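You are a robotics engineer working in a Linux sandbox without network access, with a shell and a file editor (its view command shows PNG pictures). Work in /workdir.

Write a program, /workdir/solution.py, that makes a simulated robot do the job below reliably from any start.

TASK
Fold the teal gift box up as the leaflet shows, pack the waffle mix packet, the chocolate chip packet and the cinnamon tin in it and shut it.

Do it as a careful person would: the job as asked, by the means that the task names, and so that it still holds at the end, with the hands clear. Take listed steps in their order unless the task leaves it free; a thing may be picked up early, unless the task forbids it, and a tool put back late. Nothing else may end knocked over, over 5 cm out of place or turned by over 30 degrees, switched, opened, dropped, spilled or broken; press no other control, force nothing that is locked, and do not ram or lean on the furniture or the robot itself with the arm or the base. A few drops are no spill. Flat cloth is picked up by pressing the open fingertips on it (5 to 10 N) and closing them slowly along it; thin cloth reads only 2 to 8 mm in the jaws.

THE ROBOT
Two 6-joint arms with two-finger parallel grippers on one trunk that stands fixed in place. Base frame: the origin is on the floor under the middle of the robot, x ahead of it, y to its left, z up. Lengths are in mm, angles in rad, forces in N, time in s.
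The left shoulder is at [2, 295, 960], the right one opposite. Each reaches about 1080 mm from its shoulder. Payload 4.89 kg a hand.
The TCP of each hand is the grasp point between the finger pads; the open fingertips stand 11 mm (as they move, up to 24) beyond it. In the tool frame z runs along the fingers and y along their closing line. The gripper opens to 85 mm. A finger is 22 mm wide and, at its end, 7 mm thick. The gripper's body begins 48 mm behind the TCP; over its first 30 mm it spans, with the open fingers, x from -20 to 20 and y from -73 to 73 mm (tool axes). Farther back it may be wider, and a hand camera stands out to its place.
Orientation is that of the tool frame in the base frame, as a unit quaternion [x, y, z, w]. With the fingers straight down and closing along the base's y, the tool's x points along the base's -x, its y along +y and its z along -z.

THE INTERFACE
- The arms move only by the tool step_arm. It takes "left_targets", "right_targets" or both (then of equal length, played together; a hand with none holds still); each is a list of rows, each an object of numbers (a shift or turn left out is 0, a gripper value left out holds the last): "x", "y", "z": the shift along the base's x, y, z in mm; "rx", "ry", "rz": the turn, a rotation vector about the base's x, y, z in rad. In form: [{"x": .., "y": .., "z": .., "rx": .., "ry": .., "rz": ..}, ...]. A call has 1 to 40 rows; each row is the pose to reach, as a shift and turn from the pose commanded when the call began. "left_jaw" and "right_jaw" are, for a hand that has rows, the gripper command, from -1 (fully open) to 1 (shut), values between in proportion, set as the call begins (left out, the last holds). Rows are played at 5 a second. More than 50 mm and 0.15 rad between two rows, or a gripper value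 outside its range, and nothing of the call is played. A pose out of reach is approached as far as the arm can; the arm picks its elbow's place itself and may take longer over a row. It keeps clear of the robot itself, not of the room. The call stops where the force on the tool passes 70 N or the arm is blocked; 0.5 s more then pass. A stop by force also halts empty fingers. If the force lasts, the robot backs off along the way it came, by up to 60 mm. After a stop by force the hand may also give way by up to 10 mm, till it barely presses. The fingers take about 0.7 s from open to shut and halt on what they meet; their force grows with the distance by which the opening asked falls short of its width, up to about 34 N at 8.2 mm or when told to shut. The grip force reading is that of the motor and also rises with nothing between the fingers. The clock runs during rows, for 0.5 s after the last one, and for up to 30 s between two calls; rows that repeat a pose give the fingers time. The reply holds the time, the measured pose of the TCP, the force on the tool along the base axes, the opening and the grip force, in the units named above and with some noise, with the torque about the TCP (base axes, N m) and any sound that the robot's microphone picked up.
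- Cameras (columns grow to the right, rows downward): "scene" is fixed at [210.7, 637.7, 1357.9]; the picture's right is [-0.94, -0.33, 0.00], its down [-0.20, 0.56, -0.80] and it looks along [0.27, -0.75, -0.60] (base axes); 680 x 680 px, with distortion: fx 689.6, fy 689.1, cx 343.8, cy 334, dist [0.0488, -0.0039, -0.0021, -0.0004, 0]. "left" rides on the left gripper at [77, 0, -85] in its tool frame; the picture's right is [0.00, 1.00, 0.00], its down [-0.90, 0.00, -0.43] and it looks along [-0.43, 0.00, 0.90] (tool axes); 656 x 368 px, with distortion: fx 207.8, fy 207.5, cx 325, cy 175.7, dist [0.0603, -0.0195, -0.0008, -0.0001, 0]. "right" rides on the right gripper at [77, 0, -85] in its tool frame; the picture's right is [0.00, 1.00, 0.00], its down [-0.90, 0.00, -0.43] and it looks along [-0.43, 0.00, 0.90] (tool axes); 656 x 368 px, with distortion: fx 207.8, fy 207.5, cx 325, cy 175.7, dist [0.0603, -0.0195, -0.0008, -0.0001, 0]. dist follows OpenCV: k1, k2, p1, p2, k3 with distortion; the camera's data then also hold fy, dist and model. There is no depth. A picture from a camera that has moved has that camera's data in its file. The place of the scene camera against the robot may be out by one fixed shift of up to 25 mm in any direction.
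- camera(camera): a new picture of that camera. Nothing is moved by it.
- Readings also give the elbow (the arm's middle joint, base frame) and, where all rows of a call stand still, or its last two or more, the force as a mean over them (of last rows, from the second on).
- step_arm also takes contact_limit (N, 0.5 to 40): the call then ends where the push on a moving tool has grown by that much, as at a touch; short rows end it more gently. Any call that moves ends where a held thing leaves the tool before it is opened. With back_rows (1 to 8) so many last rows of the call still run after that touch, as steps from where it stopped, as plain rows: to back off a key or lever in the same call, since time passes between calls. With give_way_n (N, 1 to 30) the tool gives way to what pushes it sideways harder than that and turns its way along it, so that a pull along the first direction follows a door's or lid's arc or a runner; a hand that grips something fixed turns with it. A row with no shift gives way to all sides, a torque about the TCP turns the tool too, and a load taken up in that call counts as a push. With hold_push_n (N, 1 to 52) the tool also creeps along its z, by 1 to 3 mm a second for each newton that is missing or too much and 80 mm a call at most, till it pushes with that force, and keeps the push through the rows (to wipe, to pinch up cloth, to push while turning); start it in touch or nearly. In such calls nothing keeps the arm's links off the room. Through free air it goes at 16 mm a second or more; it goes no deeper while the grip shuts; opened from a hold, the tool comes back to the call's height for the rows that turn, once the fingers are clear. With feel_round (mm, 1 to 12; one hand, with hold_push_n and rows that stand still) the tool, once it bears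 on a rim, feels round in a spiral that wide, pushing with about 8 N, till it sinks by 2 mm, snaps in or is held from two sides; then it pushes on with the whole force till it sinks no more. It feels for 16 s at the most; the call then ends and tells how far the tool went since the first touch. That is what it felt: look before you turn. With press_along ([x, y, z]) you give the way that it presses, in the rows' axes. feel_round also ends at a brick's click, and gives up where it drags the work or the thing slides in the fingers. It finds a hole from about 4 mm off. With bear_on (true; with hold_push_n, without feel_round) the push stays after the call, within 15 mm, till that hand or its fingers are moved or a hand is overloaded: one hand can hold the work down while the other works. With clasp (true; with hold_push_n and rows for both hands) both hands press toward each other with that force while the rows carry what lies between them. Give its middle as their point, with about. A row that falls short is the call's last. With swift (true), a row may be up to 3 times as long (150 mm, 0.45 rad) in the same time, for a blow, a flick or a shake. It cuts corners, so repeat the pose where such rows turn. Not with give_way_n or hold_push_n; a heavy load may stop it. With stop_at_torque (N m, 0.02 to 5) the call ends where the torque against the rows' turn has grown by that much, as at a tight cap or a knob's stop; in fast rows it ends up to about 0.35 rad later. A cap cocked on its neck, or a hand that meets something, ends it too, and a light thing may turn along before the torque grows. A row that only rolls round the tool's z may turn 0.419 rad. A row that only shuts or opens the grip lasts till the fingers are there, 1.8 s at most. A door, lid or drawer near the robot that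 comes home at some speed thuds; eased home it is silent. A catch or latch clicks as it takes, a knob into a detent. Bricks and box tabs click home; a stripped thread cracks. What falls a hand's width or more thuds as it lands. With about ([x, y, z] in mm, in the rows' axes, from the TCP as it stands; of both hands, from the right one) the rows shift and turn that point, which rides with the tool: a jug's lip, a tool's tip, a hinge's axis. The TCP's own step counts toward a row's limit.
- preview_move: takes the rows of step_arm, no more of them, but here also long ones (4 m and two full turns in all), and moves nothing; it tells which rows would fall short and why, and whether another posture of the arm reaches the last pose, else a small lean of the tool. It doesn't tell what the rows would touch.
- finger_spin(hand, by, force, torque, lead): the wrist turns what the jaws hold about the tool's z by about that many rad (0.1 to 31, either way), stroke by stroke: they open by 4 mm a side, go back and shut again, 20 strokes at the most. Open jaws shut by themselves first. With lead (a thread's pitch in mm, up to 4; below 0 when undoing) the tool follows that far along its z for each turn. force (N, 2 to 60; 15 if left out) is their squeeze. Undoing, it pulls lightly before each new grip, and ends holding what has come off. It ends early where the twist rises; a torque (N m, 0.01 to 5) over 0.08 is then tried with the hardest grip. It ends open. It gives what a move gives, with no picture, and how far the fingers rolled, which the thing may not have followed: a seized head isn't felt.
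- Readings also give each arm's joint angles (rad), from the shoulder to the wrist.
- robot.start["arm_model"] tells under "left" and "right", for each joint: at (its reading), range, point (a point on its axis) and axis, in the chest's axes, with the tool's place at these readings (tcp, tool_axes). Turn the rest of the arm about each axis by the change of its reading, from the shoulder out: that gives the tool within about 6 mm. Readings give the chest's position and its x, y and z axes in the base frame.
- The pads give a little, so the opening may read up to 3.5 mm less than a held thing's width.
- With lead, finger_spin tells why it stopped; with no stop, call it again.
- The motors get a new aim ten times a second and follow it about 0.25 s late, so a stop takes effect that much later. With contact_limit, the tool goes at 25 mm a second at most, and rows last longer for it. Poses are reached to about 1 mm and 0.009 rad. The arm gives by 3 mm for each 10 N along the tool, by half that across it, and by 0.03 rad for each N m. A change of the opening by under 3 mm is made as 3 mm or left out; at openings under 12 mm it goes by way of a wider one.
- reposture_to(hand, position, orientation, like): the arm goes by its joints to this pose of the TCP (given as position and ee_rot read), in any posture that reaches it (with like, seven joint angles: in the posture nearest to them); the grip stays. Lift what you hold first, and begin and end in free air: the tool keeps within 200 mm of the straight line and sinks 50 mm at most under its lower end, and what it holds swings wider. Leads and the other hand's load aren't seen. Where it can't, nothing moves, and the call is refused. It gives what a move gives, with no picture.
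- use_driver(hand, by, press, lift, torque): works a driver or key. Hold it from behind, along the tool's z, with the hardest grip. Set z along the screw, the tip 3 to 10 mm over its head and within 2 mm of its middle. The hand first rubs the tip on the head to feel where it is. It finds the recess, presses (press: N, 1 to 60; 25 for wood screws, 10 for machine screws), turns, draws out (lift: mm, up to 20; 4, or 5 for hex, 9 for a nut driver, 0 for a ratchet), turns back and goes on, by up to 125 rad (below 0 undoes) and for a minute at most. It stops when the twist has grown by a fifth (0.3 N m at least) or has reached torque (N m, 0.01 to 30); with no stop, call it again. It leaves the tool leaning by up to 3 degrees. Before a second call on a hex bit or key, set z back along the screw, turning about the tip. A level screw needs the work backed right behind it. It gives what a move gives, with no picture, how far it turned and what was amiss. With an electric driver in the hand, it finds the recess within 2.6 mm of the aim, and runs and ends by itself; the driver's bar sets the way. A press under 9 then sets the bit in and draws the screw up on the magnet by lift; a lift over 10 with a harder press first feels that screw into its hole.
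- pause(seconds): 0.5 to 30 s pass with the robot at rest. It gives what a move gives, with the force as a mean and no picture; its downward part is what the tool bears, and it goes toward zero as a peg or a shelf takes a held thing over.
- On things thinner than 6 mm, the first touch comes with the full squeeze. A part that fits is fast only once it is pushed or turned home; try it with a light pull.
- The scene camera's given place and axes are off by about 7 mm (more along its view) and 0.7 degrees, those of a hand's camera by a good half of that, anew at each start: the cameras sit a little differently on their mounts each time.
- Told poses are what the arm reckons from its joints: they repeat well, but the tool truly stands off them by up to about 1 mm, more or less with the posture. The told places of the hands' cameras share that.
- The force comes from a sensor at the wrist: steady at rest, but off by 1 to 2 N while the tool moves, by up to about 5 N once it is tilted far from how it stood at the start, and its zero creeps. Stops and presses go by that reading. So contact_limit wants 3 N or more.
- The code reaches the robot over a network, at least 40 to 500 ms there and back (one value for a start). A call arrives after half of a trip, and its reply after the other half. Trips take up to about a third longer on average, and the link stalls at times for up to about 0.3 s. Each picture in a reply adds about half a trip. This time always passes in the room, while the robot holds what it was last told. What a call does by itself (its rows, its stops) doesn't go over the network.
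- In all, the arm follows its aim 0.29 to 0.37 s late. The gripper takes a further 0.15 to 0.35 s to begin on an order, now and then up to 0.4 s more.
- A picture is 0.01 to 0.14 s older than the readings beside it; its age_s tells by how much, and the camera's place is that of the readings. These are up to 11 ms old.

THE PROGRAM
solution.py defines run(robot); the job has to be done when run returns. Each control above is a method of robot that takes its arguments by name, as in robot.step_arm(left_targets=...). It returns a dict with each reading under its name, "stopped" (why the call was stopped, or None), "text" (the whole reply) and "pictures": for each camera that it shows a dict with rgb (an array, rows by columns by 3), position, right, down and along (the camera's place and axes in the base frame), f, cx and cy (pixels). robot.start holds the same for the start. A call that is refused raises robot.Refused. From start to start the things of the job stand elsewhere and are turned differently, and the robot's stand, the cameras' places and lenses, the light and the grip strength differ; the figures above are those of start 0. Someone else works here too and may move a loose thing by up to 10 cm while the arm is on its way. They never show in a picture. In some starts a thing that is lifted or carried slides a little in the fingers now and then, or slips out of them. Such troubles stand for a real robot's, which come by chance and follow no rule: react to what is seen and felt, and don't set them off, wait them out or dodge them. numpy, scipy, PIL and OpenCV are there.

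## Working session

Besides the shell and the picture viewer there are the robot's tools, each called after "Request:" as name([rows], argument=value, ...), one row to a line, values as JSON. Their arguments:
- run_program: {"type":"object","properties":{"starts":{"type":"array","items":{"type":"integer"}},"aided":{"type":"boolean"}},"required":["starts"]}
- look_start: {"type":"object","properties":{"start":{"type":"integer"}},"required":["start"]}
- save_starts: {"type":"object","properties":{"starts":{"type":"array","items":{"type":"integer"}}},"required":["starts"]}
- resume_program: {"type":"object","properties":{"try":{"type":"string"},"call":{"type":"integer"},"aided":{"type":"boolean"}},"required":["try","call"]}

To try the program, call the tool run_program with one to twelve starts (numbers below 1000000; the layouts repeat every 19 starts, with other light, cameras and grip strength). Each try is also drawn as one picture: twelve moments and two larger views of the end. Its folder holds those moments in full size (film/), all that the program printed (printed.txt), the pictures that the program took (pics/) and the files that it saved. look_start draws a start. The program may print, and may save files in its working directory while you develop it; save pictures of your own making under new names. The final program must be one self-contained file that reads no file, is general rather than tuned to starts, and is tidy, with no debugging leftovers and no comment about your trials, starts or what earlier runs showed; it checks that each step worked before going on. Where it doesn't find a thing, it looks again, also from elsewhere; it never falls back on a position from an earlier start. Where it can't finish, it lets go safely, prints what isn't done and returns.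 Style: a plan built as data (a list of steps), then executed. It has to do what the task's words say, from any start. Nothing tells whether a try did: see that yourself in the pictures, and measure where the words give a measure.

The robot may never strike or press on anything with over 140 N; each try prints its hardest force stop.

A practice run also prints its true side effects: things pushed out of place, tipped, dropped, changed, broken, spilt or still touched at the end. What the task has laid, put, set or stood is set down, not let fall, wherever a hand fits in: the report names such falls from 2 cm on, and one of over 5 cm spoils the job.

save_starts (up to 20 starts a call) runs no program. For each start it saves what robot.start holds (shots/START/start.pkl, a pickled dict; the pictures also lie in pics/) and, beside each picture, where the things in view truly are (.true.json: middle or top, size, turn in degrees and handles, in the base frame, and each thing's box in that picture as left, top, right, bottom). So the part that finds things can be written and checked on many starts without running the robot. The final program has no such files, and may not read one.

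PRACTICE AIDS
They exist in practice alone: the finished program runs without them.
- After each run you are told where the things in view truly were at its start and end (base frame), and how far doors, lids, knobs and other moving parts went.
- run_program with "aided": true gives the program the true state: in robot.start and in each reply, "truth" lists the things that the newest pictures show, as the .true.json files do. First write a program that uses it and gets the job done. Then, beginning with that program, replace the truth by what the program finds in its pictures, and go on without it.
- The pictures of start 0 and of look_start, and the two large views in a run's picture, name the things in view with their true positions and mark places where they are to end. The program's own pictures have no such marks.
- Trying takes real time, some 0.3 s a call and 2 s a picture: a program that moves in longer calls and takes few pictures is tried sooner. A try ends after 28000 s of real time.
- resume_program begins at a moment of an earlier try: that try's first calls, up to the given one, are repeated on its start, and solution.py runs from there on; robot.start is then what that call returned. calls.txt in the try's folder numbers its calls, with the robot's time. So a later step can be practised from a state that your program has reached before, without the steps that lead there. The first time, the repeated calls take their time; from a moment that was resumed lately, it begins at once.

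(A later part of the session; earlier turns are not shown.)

```bash
cd /workdir; cat dev/p2_scene.py dev/p3_hands.py
```

```text
# ---------------------------------------------------------------- the things on the table

class Grid:
    """Square cells on a level plane; rows go along x and columns along y."""

    def __init__(self, low, high, step):
        self.low, self.step = vec(*low), step
        axes = (np.arange(a, b, step) for a, b in zip(low, high))
        self.xy = np.stack(np.meshgrid(*axes, indexing='ij'), -1).astype(float)

    def points(self, z):
        return np.dstack([self.xy, np.full(self.xy.shape[:2], z)])

    def shown(self, view, z):
        """The cells that a view shows."""
        coarse = view.shows(self.points(z)[::3, ::3]).astype(np.uint8)
        return cv2.erode(cv2.resize(coarse, self.xy.shape[1::-1]), np.ones((3, 3))) > 0

    def cover(self, outlines):
        """The cells inside any of some outlines."""
        mask = np.zeros(self.xy.shape[:2], np.uint8)
        for outline in outlines:
            cells = (np.asarray(outline)[:, :2] - self.low) / self.step
            cv2.fillPoly(mask, [np.round(cells[:, ::-1] * 16).astype(np.int32)], 1, shift=4)
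        return mask > 0

    def room(self, mask):
        """For each cell, the distance to the nearest one outside the mask."""
        return cv2.distanceTransform(np.pad(mask, 1).astype(np.uint8), cv2.DIST_L2,
                                     5)[1:-1, 1:-1] * self.step

    def peak(self, values):
        cell = np.unravel_index(np.argmax(values), values.shape)
        return float(values[cell]), self.xy[cell]


REACHED = (140, -560), (920, 620)     # the part of the table that the hands can work on


def stencil(step, radius):
    return Grid([-(radius // step) * step] * 2, [radius + 0.1] * 2, step)


def placed(points, place, heading):
    """Points of a thing's own plane in the base frame's x and y."""
    return np.asarray(points, float)[:, :2] @ turn(Z, heading)[:2, :2].T + place[:2]


def blank_outlines(place, heading):
    return [placed(panel.outline, place, heading) for panel in PANELS]


def find_blank(views, z):
    """Roughly where the flat blank lies, or None."""
    grid = Grid(*REACHED, 5)
    votes, seen = 0, 0
    for view in views:
        shown = grid.shown(view, z)
        votes = votes + shown * (2 * tealness(view.colours(grid.points(z))) - 1)
        seen = seen + shown
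    votes = (votes / np.maximum(seen, 1)).astype(np.float32)
    found = []
    for heading in range(-180, 180, 4):
        shape = stencil(5, 290).cover(blank_outlines(vec(0, 0), heading)).astype(np.float32)
        match = cv2.filter2D(votes, -1, shape / shape.sum(), borderType=cv2.BORDER_CONSTANT)
        found.append((*grid.peak(match), heading))
    score, place, heading = max(found, key=lambda entry: entry[0])
    return flat_box(*place, z, heading) if score > 0.55 else None


Item = namedtuple('Item', 'name length width height channels')
WAFFLE = Item('waffle mix packet', 80, 44, 18, (0.3, 0.7, -1))
CHOCOLATE = Item('chocolate chip packet', 70, 36, 17, (1, -1, 0))
TIN = Item('cinnamon tin', 40, 40, 17, (0, 0, -1))
ITEMS = (CHOCOLATE, WAFFLE, TIN)     # the most distinct one first
SURE = 0.36                          # the contrast from which a close view is trusted

Sighting = namedtuple('Sighting', 'place heading score')


def rim_probes(item):
    """Stretches of points on an item's rim, and of points on the white within it."""
    if item is TIN:
        angles = np.arange(0, 360, 7.5).reshape(8, 6)
        around = np.stack([cos(angles), sin(angles)], -1)
        return 23 * around, 16.5 * around
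    share = np.linspace(0.05, 0.95, 10)

    def frame(a, b):
        stretches = [[(sign * a * s, side * b) for s in share]
                     for sign in (1, -1) for side in (1, -1)]
        return np.array(stretches + [[(sign * a, b * (2 * s - 1)) for s in share]
                                     for sign in (1, -1)])

    a, b = item.length / 2, item.width / 2
    return frame(a - 1.5, b - 1.2), frame(a - 8.5, b - 8)


def rim_signal(item, colours):
    """High on the item's rim and low on its label."""
    return np.log(colours + 6) @ np.array(item.channels, np.float32)


def weakest(contrasts):
    return np.sort(contrasts, axis=0)[:2].mean(axis=0)


def find_item(item, view, z, grid, allowed=True):
    """The best match for an item that rests at height z, at a cell of the grid."""
    top = z + item.height
    signal = rim_signal(item, view.colours(grid.points(top)))
    allowed = allowed & (grid.room(grid.shown(view, top)) > item.width / 2)
    rims, labels = rim_probes(item)
    radius = int(item.length / 1.6 / grid.step) + 2
    best = Sighting(vec(0, 0), 0, -1)
    for heading in [0] if item is TIN else range(0, 180, 9):
        contrasts = []
        for rim, label in zip(rims, labels):
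            kernel = np.zeros((2 * radius + 1,) * 2, np.float32)
            for points, weight in ((rim, 1), (label, -1)):
                cells = np.round(placed(points, vec(0, 0), heading) / grid.step).astype(int)
                np.add.at(kernel, tuple((cells + radius).T), weight / len(points))
            contrasts.append(cv2.filter2D(signal, -1, kernel))
        score, place = grid.peak(np.where(allowed, weakest(contrasts), -1))
        if score > best.score:
            best = Sighting(place, heading, score)
    return sharpen(item, view, top, best) if best.score > 0 else best


def sharpen(item, view, top, sighting):
    """Refines a sighting to a fraction of a millimetre."""
    probes = np.array(rim_probes(item))
    heights = np.full(probes.shape[:3], float(top))
    if item is TIN:     # its white side shows too, so the near rim is probed at its foot
        heights[0] -= item.height * (probes[0] @ (view.place()[0][:2] - sighting.place) > 0)

    def contrasts(pose):
        points = np.column_stack([placed(probes.reshape(-1, 2), pose, pose[2]), heights.ravel()])
        rim, label = rim_signal(item, view.colours(points[None])).reshape(probes.shape[:3]).mean(axis=2)
        return rim - label if view.shows(points).mean() > 0.9 else np.full(len(rim), -1.0)

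    moves = np.array(np.meshgrid(*[(0, -1, 1)] * 3)).reshape(3, -1).T * (1, 1, item is not TIN)
    pose = vec(*sighting.place, sighting.heading)
    for step in (1.5, 1.5, 1, 0.5):
        pose = max(pose + step * moves,
                   key=lambda trial: np.sqrt(np.maximum(contrasts(trial), 0)).sum())
    return Sighting(pose[:2], pose[2], float(weakest(contrasts(pose))))


def rectangle(u_low, u_high, v_low, v_high):
    return [(u_low, v_low), (u_high, v_low), (u_high, v_high), (u_low, v_high)]


def footprint(item, place, heading, margin=0):
    a, b = item.length / 2 + margin, item.width / 2 + margin
    if item is TIN:
        return placed([(a * cos(k), a * sin(k)) for k in range(0, 360, 30)], place, 0)
    return placed(rectangle(-a, a, -b, b), place, heading)


def table_edge(layers, start):
    """Going down from row start, the row at which the wood ends all along it."""
    step = layers[:, :-4] - layers[:, 4:]
    change = np.abs(step[..., 0] - step[..., 2]) + 0.2 * np.abs(step[..., 1])
    strength = np.zeros(start)
    for row in range(start):
        known = change[:, row][np.isfinite(change[:, row])]
        if len(known) > 30:
            strength[row] = np.quantile(known, 0.25)
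    row = np.flatnonzero(strength >= min(0.6 * strength.max(), 0.12))[-1]
    table_edge.log.append(vec(strength[max(row - 4, 0):row + 1].max(), strength.max(), strength[row + 3:].max(initial=0)) * 10)  #DEV
    return row + 1


table_edge.log = []  #DEV
class Table:
    """The table's near and right edge, and what stands on it besides the things of the job."""

    def __init__(self, views, box):
        self.grid = grid = Grid(*REACHED, 4)
        x, y = grid.xy[..., 0], grid.xy[..., 1]
        apart = grid.room(~grid.cover(blank_outlines(vec(box['x'], box['y']), box['heading'])))
        layers = np.array([np.log(cv2.blur(view.colours(grid.points(box['z'])), (2, 2)) + 6)
                           for view in views])
        layers[~np.array([grid.shown(view, box['z']) & (apart > 5) for view in views])] = np.nan

        row, column = ((vec(box['x'], box['y']) - grid.low) / grid.step).astype(int)
        row = table_edge(layers[:, :, max(column - 35, 0):column + 110], row)
        column = table_edge(layers[:, row + 3:row + 95].swapaxes(1, 2), column)
        self.near, self.right = grid.xy[row, column]
        self.top = (x > self.near) & (y > self.right)

        bare = self.bare_wood(views, layers, self.top & (apart < 120))
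        other = (~bare & (apart > 6) & self.top).astype(np.uint8)
        other = cv2.morphologyEx(other, cv2.MORPH_CLOSE, np.ones((2, 2)))
        cv2.fillPoly(other, cv2.findContours(other, cv2.RETR_EXTERNAL, cv2.CHAIN_APPROX_NONE)[0], 1)
        self.large = cv2.morphologyEx(other, cv2.MORPH_OPEN, np.ones((17, 17))) > 0
        self.clear = (bare | (apart < 8)) & self.top & ~self.large
        beside = self.large & (x < self.near + 340) & (y > box['y'])
        self.left = y[beside].min(initial=REACHED[1][1])

    @staticmethod
    def bare_wood(views, layers, around):
        """The cells that look like those around the blank, each in its brightest view."""
        tint = np.full(layers.shape[1:], -9.0)
        for view, layer in zip(views, layers):
            wood = layers[[other.mount is view.mount for other in views]][:, around].reshape(-1, 3)
            layer = layer - np.median(wood[wood[:, 1] >= np.nanmedian(wood[:, 1])], axis=0)
            brighter = layer[..., 1] > tint[..., 1]
            tint[brighter] = layer[brighter]
        warmth = tint[..., 0] - tint[..., 2]
        return (warmth > -0.2) & (warmth < 0.45) & (tint[..., 1] > -0.8)

    def far(self, low, high):
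        """How far ahead the table is free between two values of y."""
        x, y = self.grid.xy[..., 0], self.grid.xy[..., 1]
        strip = (y > max(low, self.right + 30)) & (y < min(high, self.left - 20))
        return x[self.large & strip & (x > self.near + 340)].min(initial=REACHED[1][0])

    def stations(self):
        """Where the box is to stand for its front wall, for its back wall, and for the rest."""
        y = min(max(20, self.right + 205), self.left - 230)
        far = self.far(y - 110, y + 110)
        x = min(max(self.near + 145, 440), far - 300)
        last_y = max(min(y, self.left - 270, 0), self.right + 150)
        last_x = max(min(self.far(last_y - 130, last_y + 130) - 210, 475), x)
        return vec(x, y), vec(min(x, far - 330), y), vec(last_x, last_y)

    def slide(self, box, goal):
        """Places and headings by which the flat blank gets to goal, clear of the large things."""
        start, heading = vec(box['x'], box['y']), wrap(box['heading'])
        count = int(max(np.linalg.norm(goal - start) / 20, abs(heading) / 5)) + 2
        middle, way = vec(50, 0, 0)[None], []
        for share in np.linspace(0, 1, count + 1)[1:]:
            turned = heading * (1 - share)
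            place = (placed(middle, start, heading) * (1 - share) + placed(middle, goal, 0) * share
                     - placed(middle, vec(0, 0), turned))[0]
            for _ in range(30):
                corners = placed(CORNERS, place, turned)
                tip = corners[corners[:, 0].argmax()]
                excess = vec(tip[0] + 22 - self.far(tip[1] - 100, tip[1] + 100),
                             corners[:, 1].max() + 10 - self.left)
                place = place - np.clip(excess, 0, 5)
            way.append((place, turned))
        return way + [(goal, 0)]

    def needed(self, box):
        """The cells over which the box and the fingertips will pass."""
        first, second, last = self.stations()
        start, outlines = (vec(box['x'], box['y']), box['heading']), []
        for place, heading in [start, *self.slide(box, first), (second, 0)]:
            outlines += blank_outlines(place, heading)
            outlines.append(placed(rectangle(-95, 95, -180, 180), place, heading))
        outlines += [placed(rectangle(-150, -100, -75, 75), first, 0),
                     placed(rectangle(250, 330, -75, 75), second, 0),
                     placed(rectangle(-25, 25, -245, 245), last, 0),
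                     placed(rectangle(-130, 170, -170, 170), last, 0)]
        outlines += [placed(rectangle(-60, 60, -212, 212), place, 0)
                     for place in np.linspace(second, last, 8)]
        return self.grid.cover(outlines)

    def parking(self, item, sightings, needed):
        """A place and heading for an item, out of the way and with room for the fingers."""
        grid, start = self.grid, sightings[item].place
        prints = {other: footprint(other, *seen[:2], 14) for other, seen in sightings.items()}
        clear = (self.clear | grid.cover(prints.values())) & ~self.large
        others = grid.cover(footprint(other, *seen[:2]) for other, seen in sightings.items()
                            if other is not item)
        free = grid.room(clear & self.top & ~needed & ~others)
        roomy = grid.room((clear | ~self.top) & ~others)
        options = []
        for heading in (0, 90):
            shape = stencil(grid.step, 60)
            body = shape.cover([footprint(item, vec(0, 0), heading)]).astype(np.uint8)
            reach = item.width / 2 + 16
            jaws = shape.cover([placed(rectangle(-11, 11, -reach, reach), vec(0, 0), heading)])
            margin = np.minimum(cv2.erode(free, body), cv2.erode(roomy, jaws.astype(np.uint8)))
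            merit = np.minimum(margin, 22) - 0.012 * np.linalg.norm(grid.xy - start, axis=-1)
            merit, place = grid.peak(np.where((margin > 0) & (grid.xy[..., 0] > 330), merit, -99))
            options.append((merit, place, heading))
        merit, place, heading = max(options, key=lambda option: option[0])
        Table.merit = merit  #DEV
        if merit == -99:
            raise Trouble(f'no free place for the {item.name}')
        return place, heading


# ---------------------------------------------------------------- moving the hands

Pose = namedtuple('Pose', 'place axes')
DOWN = np.diag([-1.0, 1.0, -1.0])
SHUT, OPEN = 0, 85
CAMERA = vec(77, 0, -85)     # in the tool frame


def attitude(pitch=0, lean=0, roll=0):
    """Tool axes in a hand's own frame, in which v points to that hand's side.

    The wrist leans toward +u by pitch and outward by lean. With roll 0 the jaws close along v
    and the camera is toward -u; with roll -90 they close along u and the camera is outside.
    """
    return turn(X, -lean) @ turn(Y, pitch) @ turn(Z, roll) @ DOWN


def tips(gap=SHUT):
    """The point midway between the fingertips, in the tool frame."""
    return vec(0, 0, tip_depth(gap))


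def pad(axes, toward, gap):
    """The tip of the inner face of the finger that lies in a direction, in the tool frame."""
    return vec(0, np.sign(axes[:, 1] @ toward) * gap / 2, tip_depth(gap))


def shifted(pose, shift):
    return Pose(pose.place + shift, pose.axes)


def drawn_back(pose, distance):
    return shifted(pose, -distance * pose.axes[:, 2])


def rotation_between(start, end):
    return Rotation.from_matrix(end.axes @ start.axes.T).as_rotvec()


def rows_needed(start, end, step):
    """How many rows of at most step mm and 0.13 rad lead from one pose to another."""
    return max(1, int(np.ceil(max(np.linalg.norm(end.place - start.place) / step,
                                  np.linalg.norm(rotation_between(start, end)) / 0.13))))


def rows_between(start, end, count):
    twist = rotation_between(start, end)
    return [Pose(start.place + share * (end.place - start.place),
                 Rotation.from_rotvec(share * twist).as_matrix() @ start.axes)
            for share in np.linspace(0, 1, count + 1)[1:]]


def rows_through(start, poses, step):
    return [row for a, b in zip([start, *poses], poses)
            for row in rows_between(a, b, rows_needed(a, b, step))]


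def move_together(paths, step):
    """Takes both hands through their poses in step with each other."""
    legs = {hand: list(zip([hand.aim, *poses], poses)) for hand, poses in paths.items()}
    counts = np.max([[rows_needed(*leg, step) for leg in own] for own in legs.values()], axis=0)
    rows = {hand: [row for leg, count in zip(own, counts) for row in rows_between(*leg, count)]
            for hand, own in legs.items()}
    for first in range(0, counts.sum(), 40):
        targets = {}
        for hand in paths:
            targets.update(hand.targets(rows[hand][first:first + 40]))
        reply = hand.job.reply = hand.job.robot.step_arm(**targets)
        hand.job.told(hand, reply, rows, {})  #DEV
        failed = reply['stopped'] or 'out of reach' in reply['text']
        for hand in paths:
            hand.aim = hand.pose() if failed else rows[hand][first:first + 40][-1]
        if failed:
            raise Trouble('the hands could not move together')


class Hand:
    """One arm. Its own frame is the box frame, mirrored for the right hand."""

    def __init__(self, job, sign):
        self.job, self.sign, self.name = job, sign, SIDES[sign]
        self.mirror = np.diag([1.0, sign, 1.0])
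        self.mount = np.zeros(6)
        self.aim = self.pose()
        self.holding = None

    @property
    def other(self):
        return self.job.hands[-self.sign]

    # readings

    def reading(self, name):
        return np.array(self.job.reply[f'{self.name}_{name}'], float)

    def pose(self):
        return Pose(self.reading('position'), Rotation.from_quat(self.reading('ee_rot')).as_matrix())

    def gap(self):
        return float(self.reading('finger_gap'))

    def force(self):
        """The force on the tool in the hand's own frame."""
        steady = f'{self.name}_mean force' in self.job.reply
        return self.reading('mean force' if steady else 'ft_force') @ self.frame()

    def balls(self, pose=None, gap=None):
        pose = pose or self.pose()
        balls = gripper_balls(np.clip(self.gap() if gap is None else gap, SHUT, OPEN))
        return np.column_stack([balls[:, :3] @ pose.axes.T + pose.place, balls[:, 3]])

    def view(self):
        picture = self.job.robot.camera(camera=self.name)['pictures'][self.name]
        return View(picture, self.mount, np.vstack([self.balls(), self.other.balls()]))

    # poses

    def frame(self):
        return box_frame(self.job.box)[1] @ self.mirror

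    def at(self, point, axes, offset=tips()):
        """The pose that puts a point of the tool at a point of the hand's own frame."""
        origin, frame = box_frame(self.job.box)[0], self.frame()
        return Pose(origin + frame @ (np.asarray(point, float) - axes @ offset),
                    frame @ axes @ self.mirror)

    def over(self, place, axes, offset=tips()):
        """The pose that puts a point of the tool at a place in the base frame."""
        return Pose(place - self.mirror @ axes @ offset, self.mirror @ axes @ self.mirror)

    def where(self, offset=tips()):
        """Where a point of the tool is, in the hand's own frame."""
        place, axes = self.pose()
        return (place + axes @ self.mirror @ offset - box_frame(self.job.box)[0]) @ self.frame()

    def by(self, *shift):
        """The commanded pose, shifted in the hand's own frame."""
        return shifted(self.aim, self.frame() @ vec(*shift))

    def swung(self, pose, point, rotation):
        """A pose turned about a point, both the point and the turn being in the own frame."""
        frame = self.frame()
        centre, rotation = box_frame(self.job.box)[0] + frame @ point, frame @ rotation @ frame.T
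        return Pose(centre + rotation @ (pose.place - centre), rotation @ pose.axes)

    # motion

    def targets(self, rows):
        return {f'{self.name}_targets': [
            dict(zip(('x', 'y', 'z', 'rx', 'ry', 'rz'),
                     map(float, [*(row.place - self.aim.place), *rotation_between(self.aim, row)])))
            for row in rows]}

    def play(self, rows, gap, options):
        """One call of the arm. Returns why it stopped early, or None."""
        if gap is not None:
            options = {**options, f'{self.name}_jaw': float(1 - gap / 42.5)}
        reply = self.job.reply = self.job.robot.step_arm(**self.targets(rows), **options)
        self.job.clicks += reply['text'].count('click')
        self.job.told(self, reply, rows, options)  #DEV
        pose, short = self.pose(), 'out of reach' in reply['text']
        load = pose.axes.T @ self.reading('ft_force')
        astray = np.linalg.norm(load) < 3 and np.linalg.norm(pose.place - rows[-1].place) > 1.6
        if reply['stopped'] and "row's line" in reply['text']:
            way = unit(rows[-1].place - self.aim.place)
            self.aim = shifted(self.aim, way * (way @ (pose.place - self.aim.place)))
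        elif reply['stopped'] or short or astray:
            self.aim = pose
        elif 'hold_push_n' in options:
            self.aim = shifted(pose, -pose.axes @ (load * (0.15, 0.15, 0.3)))
        else:
            self.aim = rows[-1]
        if np.linalg.norm(pose.place - rows[-1].place) > 6 and short:
            raise Trouble(f'the {self.name} hand could not reach its aim')
        return reply['text'] if reply['stopped'] else None

    def move(self, *poses, step=40, gap=None, **options):
        """Moves through poses. With a contact_limit, returns whether it touched something."""
        rows = rows_through(self.aim, poses, step)
        for _ in range(30):
            stop = self.play(rows[:40], gap, options)
            if stop is None:
                rows = rows[40:]
            elif 'changed by as much' in stop:
                return True
            elif 'left the tool' in stop:
                require(self.holding not in ITEMS, f'the {self.name} hand lost what it held')
                reached = np.argmin([np.linalg.norm(row.place - self.aim.place) for row in rows[:40]])
                rows = rows[reached:]
            else:
                raise Trouble(f'the {self.name} hand met something')
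            if not rows:
                return False
            rows = rows_through(self.aim, rows, 45)
        raise Trouble(f'the {self.name} hand keeps stopping')

    def reaches(self, *poses):
        return 'short by' not in self.job.robot.preview_move(**self.targets(poses))['text']

    def lift_to(self, height):
        """Goes straight up, if need be, till the fingertips are this high above the table."""
        missing = height - self.where()[2]
        if missing > 3:
            self.move(self.by(0, 0, missing))

    def stay(self, rows=2, **options):
        self.move(*[self.aim] * rows, **options)

    def grip(self, gap):
        self.stay(1, gap=gap)

    def feel(self, pose, force=3, step=1.5):
        """Moves slowly toward a pose till it touches something."""
        if not self.move(pose, step=step, contact_limit=force):
            raise Trouble(f'the {self.name} hand felt nothing where it should have')

    def bear_down(self, force):
        """Presses down, and goes on pressing while the other hand works."""
        self.stay(4, hold_push_n=force, bear_on=True, press_along=[0, 0, -1])
```

```bash
cd /workdir; cat dev/p4_setup.py
```

```text
# ---------------------------------------------------------------- looking about

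TABLE_HEIGHT = 740     # a first guess; the pictures and a touch settle it


class Job:
    """The robot, and all that is known about the work."""

    def __init__(self, robot):
        self.robot, self.reply = robot, robot.start
        self.hands = {sign: Hand(self, sign) for sign in SIDES}
        self.box = flat_box(0, 0, TABLE_HEIGHT, 0)
        self.table = None
        self.sightings = {}
        self.latched = set()
        self.clicks = 0

    def place(self):
        return vec(self.box['x'], self.box['y'])

    def free_height(self):
        """The height above the table from which the fingertips are clear of the box."""
        return 130 if self.box['back wall'] < 10 else 250


def stand_by(hand, *places):
    """Takes a hand out of the way of the other one, which is to work at some places."""
    job = hand.job
    aside = max([400] + [hand.sign * place[1] + 300 for place in places])
    rest = hand.over(vec(480, aside * hand.sign, job.box['z'] + 260), attitude(0, 0, -90))
    short = hand.sign * (rest.place[1] - hand.aim.place[1])
    if short > 20 or hand.aim.place[2] < rest.place[2] - 60:
        hand.lift_to(job.free_height())
        hand.move(rest)


def view_from(hand, x, y, height, roll=-90, tilt=0):
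    """A picture with the camera at a place in the base frame, this high above the table."""
    axes = turn(Z, roll) @ attitude(tilt)
    pose = hand.over(vec(x, y, hand.job.box['z'] + height), axes, CAMERA)
    hand.lift_to(hand.job.free_height())
    hand.move(pose, pose, gap=OPEN)
    return hand.view()


def scan(job, height, shift=0):
    """Pictures of the whole work area."""
    views = []
    for hand in job.hands.values():
        stand_by(hand.other)
        views += [view_from(hand, 480 + shift, hand.sign * (y + shift), height)
                  for y in (60, 230, 400)]
    return views


def survey(job):
    """Finds the blank, the table and the items, and calibrates the cameras on the blank."""
    views = scan(job, 300)
    box = find_blank(views, job.box['z'])
    if box is None:
        views += scan(job, 420, 40)
        box = find_blank(views, job.box['z'])
    require(box, 'the flat box was not found')
    x, y = placed([(50, 0)], vec(box['x'], box['y']), box['heading'])[0]
    for hand in job.hands.values():
        stand_by(hand.other)
        views += [view_from(hand, x - 30, y, 280, 0, 12),
                  view_from(hand, x, y - 30 * hand.sign, 280, 90, 12)]
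    mounts = [hand.mount for hand in job.hands.values()]
    fit = fit_box(views, box, dict(x=20, y=20, z=20, heading=5), (14, 10, 6, 4, 3), mounts)
    require(fit.share > 0.75, 'the pictures of the flat box do not agree')
    job.box = fit.box
    job.table = Table(views, job.box)
    guesses = [guess_item(job, item, views)[0] for item in ITEMS]

    job.box['z'] = feel_height(job, hand, guesses) - CARD
    job.box = fit_box(views, job.box, dict(x=20, y=20, heading=5), (8, 4, 3), mounts).box
    job.table = Table(views, job.box)
    job.sightings = {}
    for item in ITEMS:
        job.sightings[item] = search_item(job, item, views)
    job.surveyed(views)  #DEV


def feel_height(job, hand, sightings):
    """Touches the blank where no item lies."""
    def room(spot):
        place = placed([spot], job.place(), job.box['heading'])[0]
        return min(place[0] - 230, *(np.linalg.norm(place - seen.place) for seen in sightings))

    spot = placed([max([(0, 0), (85, 0), (50, 50), (50, -50), (150, 0)], key=room)],
                  job.place(), job.box['heading'])[0]
    at = [hand.over(vec(*spot, job.box['z'] + height), attitude()) for height in (130, 40, 20, -20)]
    hand.move(*at[:3], gap=SHUT)
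    hand.feel(at[3])
    height = hand.pose().place[2] - tip_depth(SHUT)
    hand.lift_to(130)
    return height


def unclaimed(job, item, grid):
    """The cells at which no other item is known to lie."""
    return ~grid.cover(footprint(other, *seen[:2], 8) for other, seen in job.sightings.items()
                       if other is not item and ITEMS.index(other) < ITEMS.index(item))


def guess_item(job, item, views):
    """Where an item may be by each of some views, the likeliest place first."""
    grid, table = Grid(*REACHED, 3), job.table
    open_top = table.grid.room(table.large) < 16
    open_top = cv2.resize((open_top & table.top).astype(np.uint8), grid.xy.shape[1::-1]) > 0
    allowed = open_top & unclaimed(job, item, grid)
    return sorted((find_item(item, view, job.box['z'], grid, allowed) for view in views),
                  key=lambda seen: -seen.score)


def look_for(job, item, view, place, radius, least=SURE):
    """The item's sighting near a place, or None."""
    grid = Grid(place - radius - 60, place + radius + 60, 2)
    near = np.linalg.norm(grid.xy - place, axis=-1) < radius
    seen = find_item(item, view, job.box['z'] + 1, grid, near & unclaimed(job, item, grid))
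    job.saw(item, seen)  #DEV
    return seen if seen.score > least else None


def look_down_at(job, item, place, height):
    hand = job.hands[1 if place[1] > 0 else -1]
    stand_by(hand.other)
    height = max(height, job.free_height() + 110)
    view = view_from(hand, np.clip(place[0], 380, 680), place[1] + 0.12 * height * hand.sign, height)
    return look_for(job, item, view, place, 130)


def search_item(job, item, views=()):
    """Finds an item in the given pictures or in new ones, and confirms a doubtful find."""
    for height, shift in ((0, 0), (360, -50), (420, 70)):
        views = scan(job, height, shift) if height else views
        guesses = guess_item(job, item, views)
        for guess in guesses[:3]:
            job.saw(item, guess)  #DEV
            if guess.score > SURE + 0.08:
                return guess
            seen = guess.score > 0.1 and look_down_at(job, item, guess.place, 240)
            if seen:
                return seen
    raise Trouble(f'the {item.name} was not found')


def find_again(job, item):
    return look_down_at(job, item, job.sightings[item].place, 300) or search_item(job, item)


# ---------------------------------------------------------------- handling the items

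GRASP_TILT = -18     # the wrist leans toward the camera's side, and so away from the open lid
CARRY = 34           # how high an item is carried over the table
SQUEEZE = 4          # how far the opening asked lies under an item's width


def grasp_pose(hand, item, place, roll, lift=0):
    """The pose in which a hand holds an item whose underside is lift above the table."""
    return hand.over(vec(*place, hand.job.box['z'] + 7 + lift),
                     turn(Z, roll) @ attitude(GRASP_TILT), tips(item.width))


def rolls_for(hand, item, heading):
    """The rolls at which a hand's jaws close across an item."""
    if item is TIN:
        return range(-135, 46, 15)
    return [roll for roll in wrap(heading * hand.sign, 180) + vec(-180, 0) if -145 < roll < 55]


def crowding(job, hand, item, pose):
    """How far the open gripper would cut into the room that other things need."""
    balls = hand.balls(pose, item.width + 20)
    rotations, shifts = panel_frames(job.box)
    card = np.einsum('nij,nj->ni', rotations[EDGE_OWNER], EDGE_PLACE) + shifts[EDGE_OWNER]
    things = [card[card[:, 2] > job.box['z'] + 6]]
    cells = job.table.grid.points(job.box['z'] + 8)
    things.append(cells[job.table.large | job.table.grid.cover(
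        footprint(other, *seen[:2]) for other, seen in job.sightings.items() if other is not item)])
    things = np.vstack(things)
    things = things[np.linalg.norm(things[:, :2] - pose.place[:2], axis=1) < 200]
    gaps = np.linalg.norm(things[:, None] - balls[:, :3], axis=-1) - balls[:, 3]
    return max(0, 6 - gaps.min(initial=6))


def choose_grasp(job, item, seen, also=None):
    """The hand and roll with which to take an item; also is a place that it must reach too."""
    places = [seen.place] + ([also[0]] if also else [])
    leftward = np.mean([place[1] for place in places]) - job.box['y']
    options = []
    for hand in job.hands.values():
        for roll in rolls_for(hand, item, seen.heading):
            cost = (10 * crowding(job, hand, item, grasp_pose(hand, item, seen.place, roll))
                    - hand.sign * leftward / 20 + abs(roll + 30) / 20)
            options.append((cost, hand, roll))
    for _, hand, roll in sorted(options, key=lambda option: option[0]):
        stand_by(hand.other, *places)
        pose = grasp_pose(hand, item, seen.place, roll)
        poses = [drawn_back(pose, 110), pose]
        if also:
            parked = grasp_pose(hand, item, also[0], -also[1])
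            poses += [parked, drawn_back(parked, 110)]
        if hand.reaches(*poses):
            return hand, roll
    raise Trouble(f'the {item.name} is out of reach')


def hover(hand, pose):
    """Brings the open hand to a place from which it sees what it will grip in a pose."""
    above, height = drawn_back(pose, 105), hand.job.free_height()
    if np.linalg.norm(above.place - hand.aim.place) > 30:
        hand.lift_to(height)
        hand.move(shifted(above, Z * (height - 105)))
    hand.move(above, above, gap=OPEN)


def pick(job, item, also=None):
    """Looks at an item from close by and grips it. Returns the hand."""
    for _ in range(5):
        aim = job.sightings[item]
        hand, roll = choose_grasp(job, item, aim, also)
        hover(hand, grasp_pose(hand, item, aim.place, roll))
        seen = look_for(job, item, hand.view(), aim.place, 110) or find_again(job, item)
        job.sightings[item] = seen
        turned = 0 if item is TIN else wrap(seen.heading - aim.heading, 180) * hand.sign
        if np.linalg.norm(seen.place - aim.place) < 12 and abs(turned) < 10:
            break
    else:
        raise Trouble(f'the {item.name} does not stay in one place')
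    pose = grasp_pose(hand, item, seen.place, roll + turned)
    hover(hand, pose)
    hand.move(drawn_back(pose, 70), drawn_back(pose, 30), step=20, gap=item.width + 20)
    require(not hand.move(pose, step=4, contact_limit=5), f'a finger met the {item.name}')
    hand.stay(2, gap=item.width - SQUEEZE)
    job.note('gripped', item.name, hand.name, round(roll), hand.gap(), hand.reading('gripper_force'))  #DEV
    hand.holding = item
    return hand


def carry(hand, *poses, step=30, **options):
    """Moves a held item. Where it is stays unsure, with a score of 0, till it is seen again."""
    job, item = hand.job, hand.holding
    try:
        touched = hand.move(*poses, step=step, **options)
    finally:
        job.sightings[item] = Sighting(hand.pose().place[:2], job.sightings[item].heading, 0)
        job.note('carried', hand.gap(), hand.reading('gripper_force'))  #DEV
        if hand.gap() < item.width - SQUEEZE + 1.5:
            hand.holding = None
    require(hand.holding, f'the {item.name} is not in the fingers')
    return touched


def set_down(hand, slack):
    """Lowers a held item till it rests on something, and opens the fingers by slack."""
    item = hand.holding
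    hand.move(hand.by(0, 0, 3 - hand.where(tips(item.width))[2]), step=2, contact_limit=3)
    hand.job.note('down', hand.where(tips(item.width)), hand.force(), bool(hand.job.reply['stopped']))  #DEV
    hand.stay(2, gap=item.width + slack)
    hand.holding = None


def in_the_way(job):
    needed = job.table.needed(job.box)
    return [item for item, seen in job.sightings.items()
            if (needed & job.table.grid.cover([footprint(item, *seen[:2], 5)])).any()]


def clear_space(job):
    """Puts aside the items that lie where the box will be worked on."""
    for _ in range(2 * len(ITEMS)):
        if not in_the_way(job):
            return
        item = max(in_the_way(job), key=lambda item: item.length)
        place, heading = job.table.parking(item, job.sightings, job.table.needed(job.box))
        hand = pick(job, item, (place, heading))
        carry(hand, hand.by(0, 0, CARRY))
        carry(hand, *(grasp_pose(hand, item, place, -heading, lift) for lift in (CARRY, 9)))
        set_down(hand, 16)
        above = drawn_back(hand.aim, 105)
        hand.move(drawn_back(hand.aim, 30), above, above)
        job.sightings[item] = look_for(job, item, hand.view(), place, 60) or search_item(job, item)


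# ---------------------------------------------------------------- laying the blank ready

def look_at_blank(job, hand):
    """Measures the flat blank anew."""
    stand_by(hand.other)
    x, y = placed([(60, 0)], job.place(), job.box['heading'])[0]
    views = [view_from(hand, x, y + 10 * hand.sign, 330, -90, 14)]
    for _ in range(2):
        box = find_blank(views, job.box['z'])
        fit = box and fit_box(views, box, dict(x=20, y=20, heading=5), (14, 8, 4, 3))
        if fit and fit.share > 0.8 and fit.matched > 150:
            job.box = fit.box
            job.fitted('blank', fit)  #DEV
            return views[0]
        views = scan(job, 330)
    raise Trouble('the flat box was not found again')


def blank_ready(job):
    miss = job.place() - job.table.stations()[0]
    return -9 < miss[0] < 6 and abs(miss[1]) < 10 and abs(wrap(job.box['heading'])) < 4


def corner_pose(hand, end, quarters, place, heading, height, margin):
    """A shut finger in the corner between a side flap and the ear at one end of it."""
    half_u, half_v = (7, 11) if quarters % 2 else (11, 7)
    corner = (end * (56.7 + half_u + margin), hand.sign * (140 + half_v + margin))
    return hand.over(vec(*placed([corner], place, heading)[0], hand.job.box['z'] + height),
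                     attitude(0, 0, heading * hand.sign + 90 * quarters))


def push_blank(job, way):
    """Takes the blank along a way, caged between two fingers that slide on the table."""
    start, heading = job.place(), wrap(job.box['heading'])
    paths = {}
    for hand in (job.hands[RIGHT], job.hands[LEFT]):
        end = hand.sign * (1 if heading > 0 else -1)
        quarters = round((-55 - (heading + way[-1][1]) / 2 * hand.sign) / 90)
        paths[hand] = [corner_pose(hand, end, quarters, *leg, 0, 0.7)
                       for leg in [(start, heading)] + way]
        above = [corner_pose(hand, end, quarters, start, heading, height, 12)
                 for height in (130, 20, 7, -6)]
        hand.lift_to(130)
        hand.move(*above[:3], gap=SHUT)
        hand.feel(above[3])
        paths[hand] = [shifted(pose, Z * (hand.where()[2] - 0.9)) for pose in paths[hand]]
    move_together({hand: poses[:1] for hand, poses in paths.items()}, 4)
    move_together({hand: poses[1:] + poses[-1:] for hand, poses in paths.items()}, 14)
    (job.box['x'], job.box['y']), job.box['heading'] = way[-1]
    for hand in job.hands.values():
        hand.move(hand.by(0, 3, 3), hand.by(0, 6, 130))


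def slide_blank(job):
    """Slides and turns the blank till its front wall faces the robot."""
    for _ in range(5):
        view = look_at_blank(job, job.hands[RIGHT])
        for item, seen in job.sightings.items():
            job.sightings[item] = look_for(job, item, view, seen.place, 130) or seen
        if in_the_way(job):
            clear_space(job)
        elif blank_ready(job):
            return
        else:
            push_blank(job, job.table.slide(job.box, job.table.stations()[0]))
```

```bash
cd /workdir; cat dev/p5_fold.py dev/p7_plan.py
```

```text
# ---------------------------------------------------------------- holding and measuring the box

UPRIGHT = attitude(0, 0, -90)
PINCHED = ('front wall', 'side wall', 'lid')     # what a hand holds between its jaws


def release(hand):
    """Lets go of the box, and lifts the fingers out of it."""
    if hand.holding in PINCHED:
        hand.grip(48)
    if hand.holding:
        hand.move(hand.by(0, 0, 30), hand.by(0, 0, 100))
    hand.holding = None


def lookout(hand, u=10):
    """The pose above and beside the box in which a free hand waits and watches."""
    return hand.at((u, 235, 320), attitude(0, 30, -90), CAMERA)


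def withdraw(hand):
    release(hand)
    if np.linalg.norm(hand.aim.place - lookout(hand).place) > 5:
        u, v, _ = hand.where()
        hand.lift_to(hand.job.free_height() if u > 20 and v < 190 else 110)
        hand.move(lookout(hand), lookout(hand), gap=OPEN)


def look(job, *creases):
    """Measures the box with the free hands' cameras; the creases named may have any angle."""
    hands = [hand for hand in job.hands.values() if not hand.holding]
    options = {name: range(-40 if name == 'lid' else -10, 136, 5) for name in creases}
    leeway = dict(x=5, y=5, heading=3, **dict.fromkeys(CREASES, 2))
    leeway.update(dict.fromkeys(('front wall', 'back wall', 'lid', *creases), 8))
    views = []
    for shift in (0, -60, 60):
        for hand in hands:
            withdraw(hand)
            if shift:
                hand.move(*[lookout(hand, shift)] * 2)
            views.append(hand.view())
        likeness, box = Likeness(views, job.box), job.box
        if shift:
            for span in (120, 30, 8):
                offsets = np.linspace(-span, span, 13)
                box = likeness.search(box, dict(x=box['x'] + offsets, y=box['y'] + offsets,
                                                  heading=box['heading'] + offsets / 4), 2)
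        fit = fit_box(views, likeness.search(box, options, 2), leeway)
        job.fitted(' '.join(hand.name for hand in hands), fit, views)  #DEV
        if fit.share > 0.7:
            job.box = fit.box
            return
    raise Trouble('the box does not look as it should')


def look_unheld(job, *creases):
    for hand in job.hands.values():
        withdraw(hand)
    look(job, *creases)


def press_on(hand, what, u, v, axes, gap, force):
    """Holds the box down with the fingertips on a panel that lies flat."""
    poses = [hand.at((u, v, z), axes, tips(gap)) for z in (150, 26, 13, 8, -6)]
    hand.move(*poses[:4], gap=gap)
    hand.feel(poses[4])
    hand.bear_down(force)
    hand.holding = what


def pinch(hand, what):
    hand.stay(2, gap=SHUT)
    hand.holding = what
    hand.job.note('pinched', what, hand.gap(), hand.reading('gripper_force'), hand.force())  #DEV


def front_wall_grip(hand, angle=90):
    return hand.at(vec(-HALF_U, 50, 0) + 24 * rise(180 - angle), attitude(angle - 90, 0, -90))


def hold_front_wall(hand, angle=90):
    """Holds the box by its front wall, and that wall at an angle."""
    if hand.holding != 'front wall':
        look_unheld(hand.job)
        pose, out = front_wall_grip(hand, angle), -hand.frame()[:, 0]
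        hand.move(*(shifted(pose, 6 * out + z * Z) for z in (110, 45)), gap=50)
        hand.move(shifted(pose, 4 * out + 10 * Z), pose, step=20)
        pinch(hand, 'front wall')
    hand.move(front_wall_grip(hand, angle))
    hand.job.box['front wall'] = angle


def tilt_box(holder, edge, angles):
    """Rolls the box, held by its front wall, about an edge on the holder's side."""
    holder.move(*(holder.swung(front_wall_grip(holder), vec(0, *edge), turn(X, -angle))
                  for angle in angles))


def bring_box(hand, place):
    """Slides the box by its front wall to a place, square to the robot."""
    hold_front_wall(hand)
    lifted = hand.by(0, 0, 1.5)
    hand.job.box.update(x=place[0], y=place[1], heading=0)
    goal = front_wall_grip(hand)
    hand.move(lifted, shifted(goal, 1.5 * Z), goal, step=12)


# ---------------------------------------------------------------- the front and the back wall

OVERFOLD = 146     # from here these two walls spring back to nearly upright


def springs_back_to(angle):
    """About where a crease comes to rest after it was bent this far."""
    return max(0, 0.6 * (angle - 14))


def lift_front_edge(hand):
    """Presses a fingertip against the front wall's edge and swings it up by friction."""
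    box, axes, push = hand.job.box, attitude(1, 0, -90), 6
    face, first = tips() + 7 * np.sign(axes[0, 1]) * Y, box['front wall']
    edge = -HALF_U - WALL * cos(first)

    def finger(u, z):
        return hand.at((u, 30, z), axes, face)

    def swing(angles):
        """Follows the edge round the crease, and returns how much push is then missing."""
        hand.move(*(finger(u + WALL * (cos(first) - cos(angle)),
                           z + WALL * (sin(angle) - sin(first))) for angle in angles))
        return push - (idle - hand.force()) @ rise(-angles[-1])

    hand.move(*(finger(edge - 11, z) for z in (150, 26, 11, 5)), gap=SHUT)
    hand.feel(finger(edge - 11, -5))
    z, idle = hand.where(face)[2], hand.force() * X
    hand.feel(finger(edge + 7, z), 4, 1.2)
    u = hand.where(face)[0] + 1.5
    for _ in range(8):
        missing = swing([first] * 3)
        if missing < 1:
            break
        u += min(1.7, missing / 3 + 0.3)
    hand.job.note('edge', u - edge, hand.where(face), idle, hand.force())  #DEV
    for angle in np.arange(first, 46, 12):
        missing = swing(angle + vec(3, 6, 9, 12, 12))
        hand.job.note('  lift', angle + 12, missing, hand.force())  #DEV
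        box['front wall'] = max(first, springs_back_to(angle + (12 if missing < 4 else 3)))
        if missing >= 4:
            break
        u += np.clip(missing / 3, -1, 1)
    hand.move(hand.by(-20, 0, 25), hand.by(-20, 30, 90))


def overfold_front_wall(hand):
    """Sweeps the front wall well past upright with the inner face of an open finger."""
    def finger(point, pitch, lean=0):
        axes = attitude(pitch, lean, -90)
        return hand.at(point, axes, pad(axes, -X, OPEN))

    def against(angle):
        along, outward = rise(180 - angle), rise(270 - angle)
        return finger(vec(-HALF_U, 50, 1) + np.interp(angle, (10, 40), (50, 45)) * along + outward,
                      np.interp(angle, (60, 130), (-25, -5)), np.interp(angle, (30, 90), (0, 25)))

    first = np.clip(hand.job.box['front wall'] - 14, 8, 25)
    hand.move(*(finger((u, 50, z), -25) for u, z in ((-125, 130), (-132, 45), (-123, 9))), gap=OPEN)
    hand.move(*map(against, np.linspace(first, OVERFOLD, 24)), against(OVERFOLD))
    hand.move(*map(against, np.linspace(OVERFOLD, 55, 11)))
    hand.move(hand.by(0, 10, 90))
    hand.job.box['front wall'] = 78


def raise_front_wall(job):
    for side in (RIGHT, RIGHT, RIGHT, LEFT):
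        hand = job.hands[side]
        look_unheld(job)
        press_on(hand.other, 'floor', 22, 35, attitude(), OPEN, 40)
        if job.box['front wall'] < 14:
            lift_front_edge(hand)
        if job.box['front wall'] >= 14:
            overfold_front_wall(hand)
            return look(job, 'front wall')
    raise Trouble('its edge did not come up')


def on_lid(wall, lid, along, behind=0):
    """A point along the lid from its crease, at these angles of the back wall and the lid."""
    return (vec(HALF_U, 0, CARD / 2) + WALL * rise(wall) + along * rise(wall + lid)
            + behind * rise(wall + lid - 90))


def lid_grip(hand, wall, lid, along, v=50):
    return hand.at(on_lid(wall, lid, along) + v * Y, attitude(90 - wall - lid, 0, -90))


def scoop_lid(hand):
    """Gets a finger under the tuck flap of the tilted box, lifts it and grips flap and lid."""
    axes = attitude(30, 0, -90)

    def finger(point):
        return hand.at(point + 50 * Y, axes, pad(axes, X, OPEN))

    hand.move(finger(vec(220, 20, 200)), finger(vec(270, 0, 120)), gap=OPEN)
    tilt_box(hand.other, (137.5, 3.3), (3, 6, 9, 12, 14))
    hand.move(finger(vec(288, 0, 55)), finger(vec(283, 0, 22)), step=20)
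    hand.move(finger(vec(270, 0, 10)), finger(vec(257, 0, 8)), step=10)
    tilt_box(hand.other, (137.5, 3.3), (10, 6, 3, 0))
    hand.move(*(finger(on_lid(0.3 * angle, 0.7 * angle, 162, 1)
                       - np.interp(angle, (15, 60), (38, 48)) * rise(60))
                for angle in np.linspace(15, 57, 12)))
    pose, behind = lid_grip(hand, 16, 44, 92), hand.frame() @ rise(-30)
    for gap, short in ((50, 8), (20, 4), (8, 0)):
        hand.move(*[drawn_back(shifted(pose, -behind * gap / 2), short)] * 2, gap=gap)
    hand.move(*[pose] * 4, gap=SHUT)
    hand.holding = 'lid'
    hand.job.box.update({'back wall': 16, 'lid': 44})


def seize_lid(hand):
    """Comes over the end of the raised tuck flap and grips flap and lid together."""
    wall, lid = hand.job.box['back wall'], hand.job.box['lid']
    hand.move(lid_grip(hand, wall, lid, 200), lid_grip(hand, wall, lid, 110), gap=OPEN)
    hand.move(*[lid_grip(hand, wall, lid, 100)] * 3, gap=13)
    hand.move(lid_grip(hand, wall, lid, 92), step=2, contact_limit=3)
    pinch(hand, 'lid')


def raise_back_wall(job):
    """Overfolds the back wall, with the lid for a handle."""
    hand, holder = job.hands[RIGHT], job.hands[LEFT]
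    if job.box['back wall'] + job.box['lid'] < 40:
        bring_box(holder, job.table.stations()[1])
        scoop_lid(hand)
        release(holder)
        job.box['front wall'] = 78
        press_on(holder, 'side flap', 0, 178, attitude(0, 10, -90), 70, 30)
    else:
        press_on(holder, 'side flap', 0, 178, attitude(0, 10, -90), 70, 30)
        seize_lid(hand)
    wall, lid = job.box['back wall'], job.box['lid']
    hand.move(*(lid_grip(hand, wall + (90 - wall) * share,
                         lid * np.interp(share, (0, 0.46, 1), (1, 0.23, 0)), 91)
                for share in np.linspace(0, 1, 14)))
    job.box.update({'back wall': 90, 'lid': 0})
    hand.stay(4, hold_push_n=6)
    along = hand.where()[2] - on_lid(90, 0, 0)[2] - 1.5
    job.note('lid held at', along, hand.force())  #DEV
    require(80 < along < 100, 'the lid is not in the fingers')
    hand.move(*(lid_grip(hand, *angles, along) for angles in np.linspace((90, -5), (153, -33), 15)))
    hand.move(*(lid_grip(hand, *angles, along) for angles in np.linspace((153, -33), (80, 22), 12)))
    hand.move(lid_grip(hand, 82, 3, along), step=10)
    hand.grip(OPEN)
    release(hand)
    job.box.update({'back wall': 75, 'lid': 0})
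    look(job, 'back wall', 'lid')


def centre_box(job):
    bring_box(job.hands[RIGHT], job.table.stations()[2])
    look(job)


# ---------------------------------------------------------------- the ears and the side walls

def fold_ear(job, side, end):
    """Sweeps an ear inward, low down, so that its wall isn't pushed over."""
    hand, name = job.hands[side], f'{SIDES[side]} {end} ear'
    hold_front_wall(hand.other, 84)
    sign, wall = (1 if end == 'back' else -1), job.box[f'{end} wall']
    pitches, leans, low = {'back': ((16, 2, -20, -24), (38, 15), 11),
                           'front': ((-8, -2, 8, 14), (18, 12), 16)}[end]
    up, inward = (rise(angle) * (sign, 1, 1) for angle in (wall, wall + 90))

    def finger(angle, clearance=0):
        along = cos(angle) * Y + sin(angle) * inward
        behind = sin(angle) * Y - cos(angle) * inward
        axes = attitude(np.interp(angle, (0, 25, 80, 130), pitches),
                        np.interp(angle, (70, 130), leans), -90)
        height = low + 10 * max(0, sin(angle))
        point = (vec(sign * HALF_U, EAR_V, 1) + 35 * along + height * up
                 + (np.abs(behind @ axes) @ (9, 8, 0) + 1 + clearance) * behind)
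        return hand.at((*point[:2], height), axes)

    first = np.clip(job.box[name] - 10, -10, 40)
    hand.move(hand.at((0, 200, 150), attitude(0, 30, -90)), drawn_back(finger(first, 12), 100),
              finger(first, 12), gap=SHUT)
    hand.move(*map(finger, np.linspace(first, 165, 18)))
    hand.move(*map(finger, np.linspace(165, 70, 9)), drawn_back(finger(70, 4), 110))
    hand.move(hand.by(0, 60, 30))
    job.box[name] = 87
    look(job, name)


def press_ears(hand):
    """Bears on the slanted tops of two ears, which pulls the front and back wall upright."""
    def fingers(z, gap):
        return hand.at((0, 89, z), UPRIGHT, tips(gap))

    hand.move(hand.at((-25, 89, 110), UPRIGHT), fingers(70, 76), gap=76)
    hand.move(fingers(55, 76), step=1.5, contact_limit=3)
    for gap, z in ((62, 58), (48, 55.5), (36, 52.5), (26, 50)):
        hand.move(*[fingers(z, gap)] * 3, gap=gap)
    hand.bear_down(15)
    hand.holding = 'ears'
    hand.job.note('ears pressed', hand.where(tips(26)))  #DEV
    hand.job.box.update({'front wall': 91, 'back wall': 91})


def hold_side_wall(hand):
    if hand.holding != 'side wall':
        look_unheld(hand.job)
        hand.move(*(hand.at((-10, 88.6, z), attitude()) for z in (130, 70, 20)), gap=40)
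        pinch(hand, 'side wall')


def swing_side_flap(hand, angles):
    """Leads a shut finger, under the side flap, round the flap's crease."""
    radii = np.interp(angles, (13, 25, 45, 65, 85), (104, 98, 87, 79, 77))
    hand.move(*(hand.at((0, HALF_V + radius * cos(angle), radius * sin(angle)), attitude(0, 45))
                for radius, angle in zip(radii, angles)))


def scoop_side_flap(hand):
    """Gets a finger under the side flap while the other hand tilts the box, and stands it up."""
    holder, level, axes = hand.other, hand.other.aim, attitude(0, 45)

    def tilt(angles):
        holder.move(*(holder.swung(level, HALF_V * Y, turn(X, -angle)) for angle in angles))

    hand.move(hand.at((0, 231, 130), axes), hand.at((0, 226, 12), axes), gap=SHUT)
    tilt((4, 8, 11))
    hand.move(hand.at((0, 195, 9), axes), hand.at((0, 193, 24), axes), step=12)
    tilt((7, 3, 0))
    swing_side_flap(hand, np.linspace(13, 83, 14))


def roll_inner_wall(hand):
    """One finger backs the outer wall while the other curls the inner wall over and down."""
    for v, z, lean, gap in ((95.8, 64, 45, 22), (93.8, 48, 45, 48), (92.8, 36, 32, 50),
                            (92.8, 25, 18, 42), (92.8, 17, 8, 26), (93.8, 15, 0, 13)):
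        axes = attitude(0, lean)
        hand.move(*[hand.at((0, v, z), axes, pad(axes, Y, gap))] * 2, step=8, gap=gap)


def press_wall_home(hand, clicks):
    """Pushes the doubled wall down with the palm, lightly pinched, till both tabs click."""
    job, slanted = hand.job, attitude(-43)
    hand.move(hand.at((10, 89, 22), attitude(-15)), hand.at((28, 89, 26), slanted))
    hand.grip(5)
    if hand.other.holding == 'ears':
        release(hand.other)
    hand.move(hand.at((28, 89, 11), slanted), step=1.5, contact_limit=9)
    for _ in range(14):
        if job.clicks >= clicks + 2 or hand.force()[2] > 50:
            break
        hand.move(hand.by(0, 0, -1.6))
    job.note('home', job.clicks - clicks, hand.where(), hand.force())  #DEV
    hand.move(hand.by(0, 0, 4))
    hand.grip(40)
    hand.move(hand.at((10, 89, 30), attitude(-15)), hand.at((-10, 89, 110), attitude()))


def fold_side_wall(job, side):
    hand, name = job.hands[side], SIDES[side]
    holder, first = hand.other, -side not in job.latched
    if first:
        hold_front_wall(holder)
    else:
        hold_side_wall(holder)
    scoop_side_flap(hand)
    if first:
        swing_side_flap(hand, np.linspace(83, 25, 7))
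        hand.move(hand.at((0, 191, 25), attitude(0, 45)))
        release(holder)
        press_ears(holder)
        swing_side_flap(hand, np.linspace(20, 83, 12))
    clicks = job.clicks
    roll_inner_wall(hand)
    press_wall_home(hand, clicks)
    panels = [f'{name} {part}' for part in ('outer wall', 'wall top', 'inner wall')]
    job.box.update(dict.fromkeys(panels, 90), **{'front wall': 88, 'back wall': 88})
    look(job, *panels)
    if job.clicks >= clicks + 2:
        job.latched.add(side)


# ---------------------------------------------------------------- the plan

Step = namedtuple('Step', 'name action arguments done')


def folded(crease, least):
    return lambda job: job.box[crease] > least


def wall_stands(side):
    return lambda job: side in job.latched and job.box[f'{SIDES[side]} outer wall'] > 82


def is_shut(job):
    return job.box['back wall'] + job.box['lid'] > 175


PLAN = [
    Step('find the box and the items', survey, (), lambda job: len(job.sightings) == len(ITEMS)),
    Step('clear the work space', clear_space, (), lambda job: not in_the_way(job)),
    Step('lay the flat box ready', slide_blank, (), blank_ready),
    Step('raise the front wall', raise_front_wall, (), folded('front wall', 68)),
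    Step('raise the back wall', raise_back_wall, (), folded('back wall', 64)),
    Step('bring the box between the hands', centre_box, (),
         lambda job: np.linalg.norm(job.place() - job.table.stations()[2]) < 12),
    *(Step(f'fold the {SIDES[side]} {end} ear in', fold_ear, (side, end),
           folded(f'{SIDES[side]} {end} ear', 70))
      for side in (LEFT, RIGHT) for end in ('back', 'front')),
    *(Step(f'fold and lock the {SIDES[side]} wall', fold_side_wall, (side,), wall_stands(side))
      for side in (RIGHT, LEFT)),
    *(Step(f'pack the {item.name}', pack, (item,), lambda job, item=item: is_packed(job, item))
      for item in (WAFFLE, CHOCOLATE, TIN)),
    *(Step(f'fold the {SIDES[side]} wing', fold_wing, (side,),
           folded(f'{SIDES[side]} lid wing', 72)) for side in (LEFT, RIGHT)),
    Step('fold the tuck flap', fold_tuck, (LEFT,), folded('tuck flap', 40)),
    Step('shut the lid', shut_lid, (LEFT,), is_shut),
    Step('take the hands away', step_back, (), is_shut),
]


def let_go(job):
    """Puts down what is held, and takes both hands off the box, the holding one last."""
    for hand in sorted(job.hands.values(), key=lambda hand: hand.holding is not None):
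        if hand.holding in ITEMS:
            set_down(hand, 8)
        elif hand.holding in PINCHED or not hand.holding and 3 < hand.gap() < 45:
            hand.grip(48)
        hand.holding = None
        if hand.where()[2] < job.free_height():
            hand.move(drawn_back(hand.aim, 50))
            hand.lift_to(job.free_height())


def run(robot):
    job = Job(robot)
    for number, step in enumerate(PLAN):
        if job.skips(number): continue  #DEV
        for attempt in range(4):
            try:
                if attempt:
                    if job.gives_up(attempt): return  #DEV
                    let_go(job)
                    if job.box['front wall'] > 14:
                        look(job, *CREASES)
                job.begins(number, step)  #DEV
                step.action(job, *step.arguments)
                require(step.done(job), 'the check afterwards failed')
                break
            except (Trouble, robot.Refused) as trouble:
                print(f'{step.name}: {trouble}')
                job.note('TROUBLE', trouble, job.where_from())  #DEV
        else:
            with suppress(Trouble, robot.Refused):
                let_go(job)
            print('Not done: ' + '; '.join(step.name for step in PLAN[number:]))
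            return
    job.begins(len(PLAN), None)  #DEV
```

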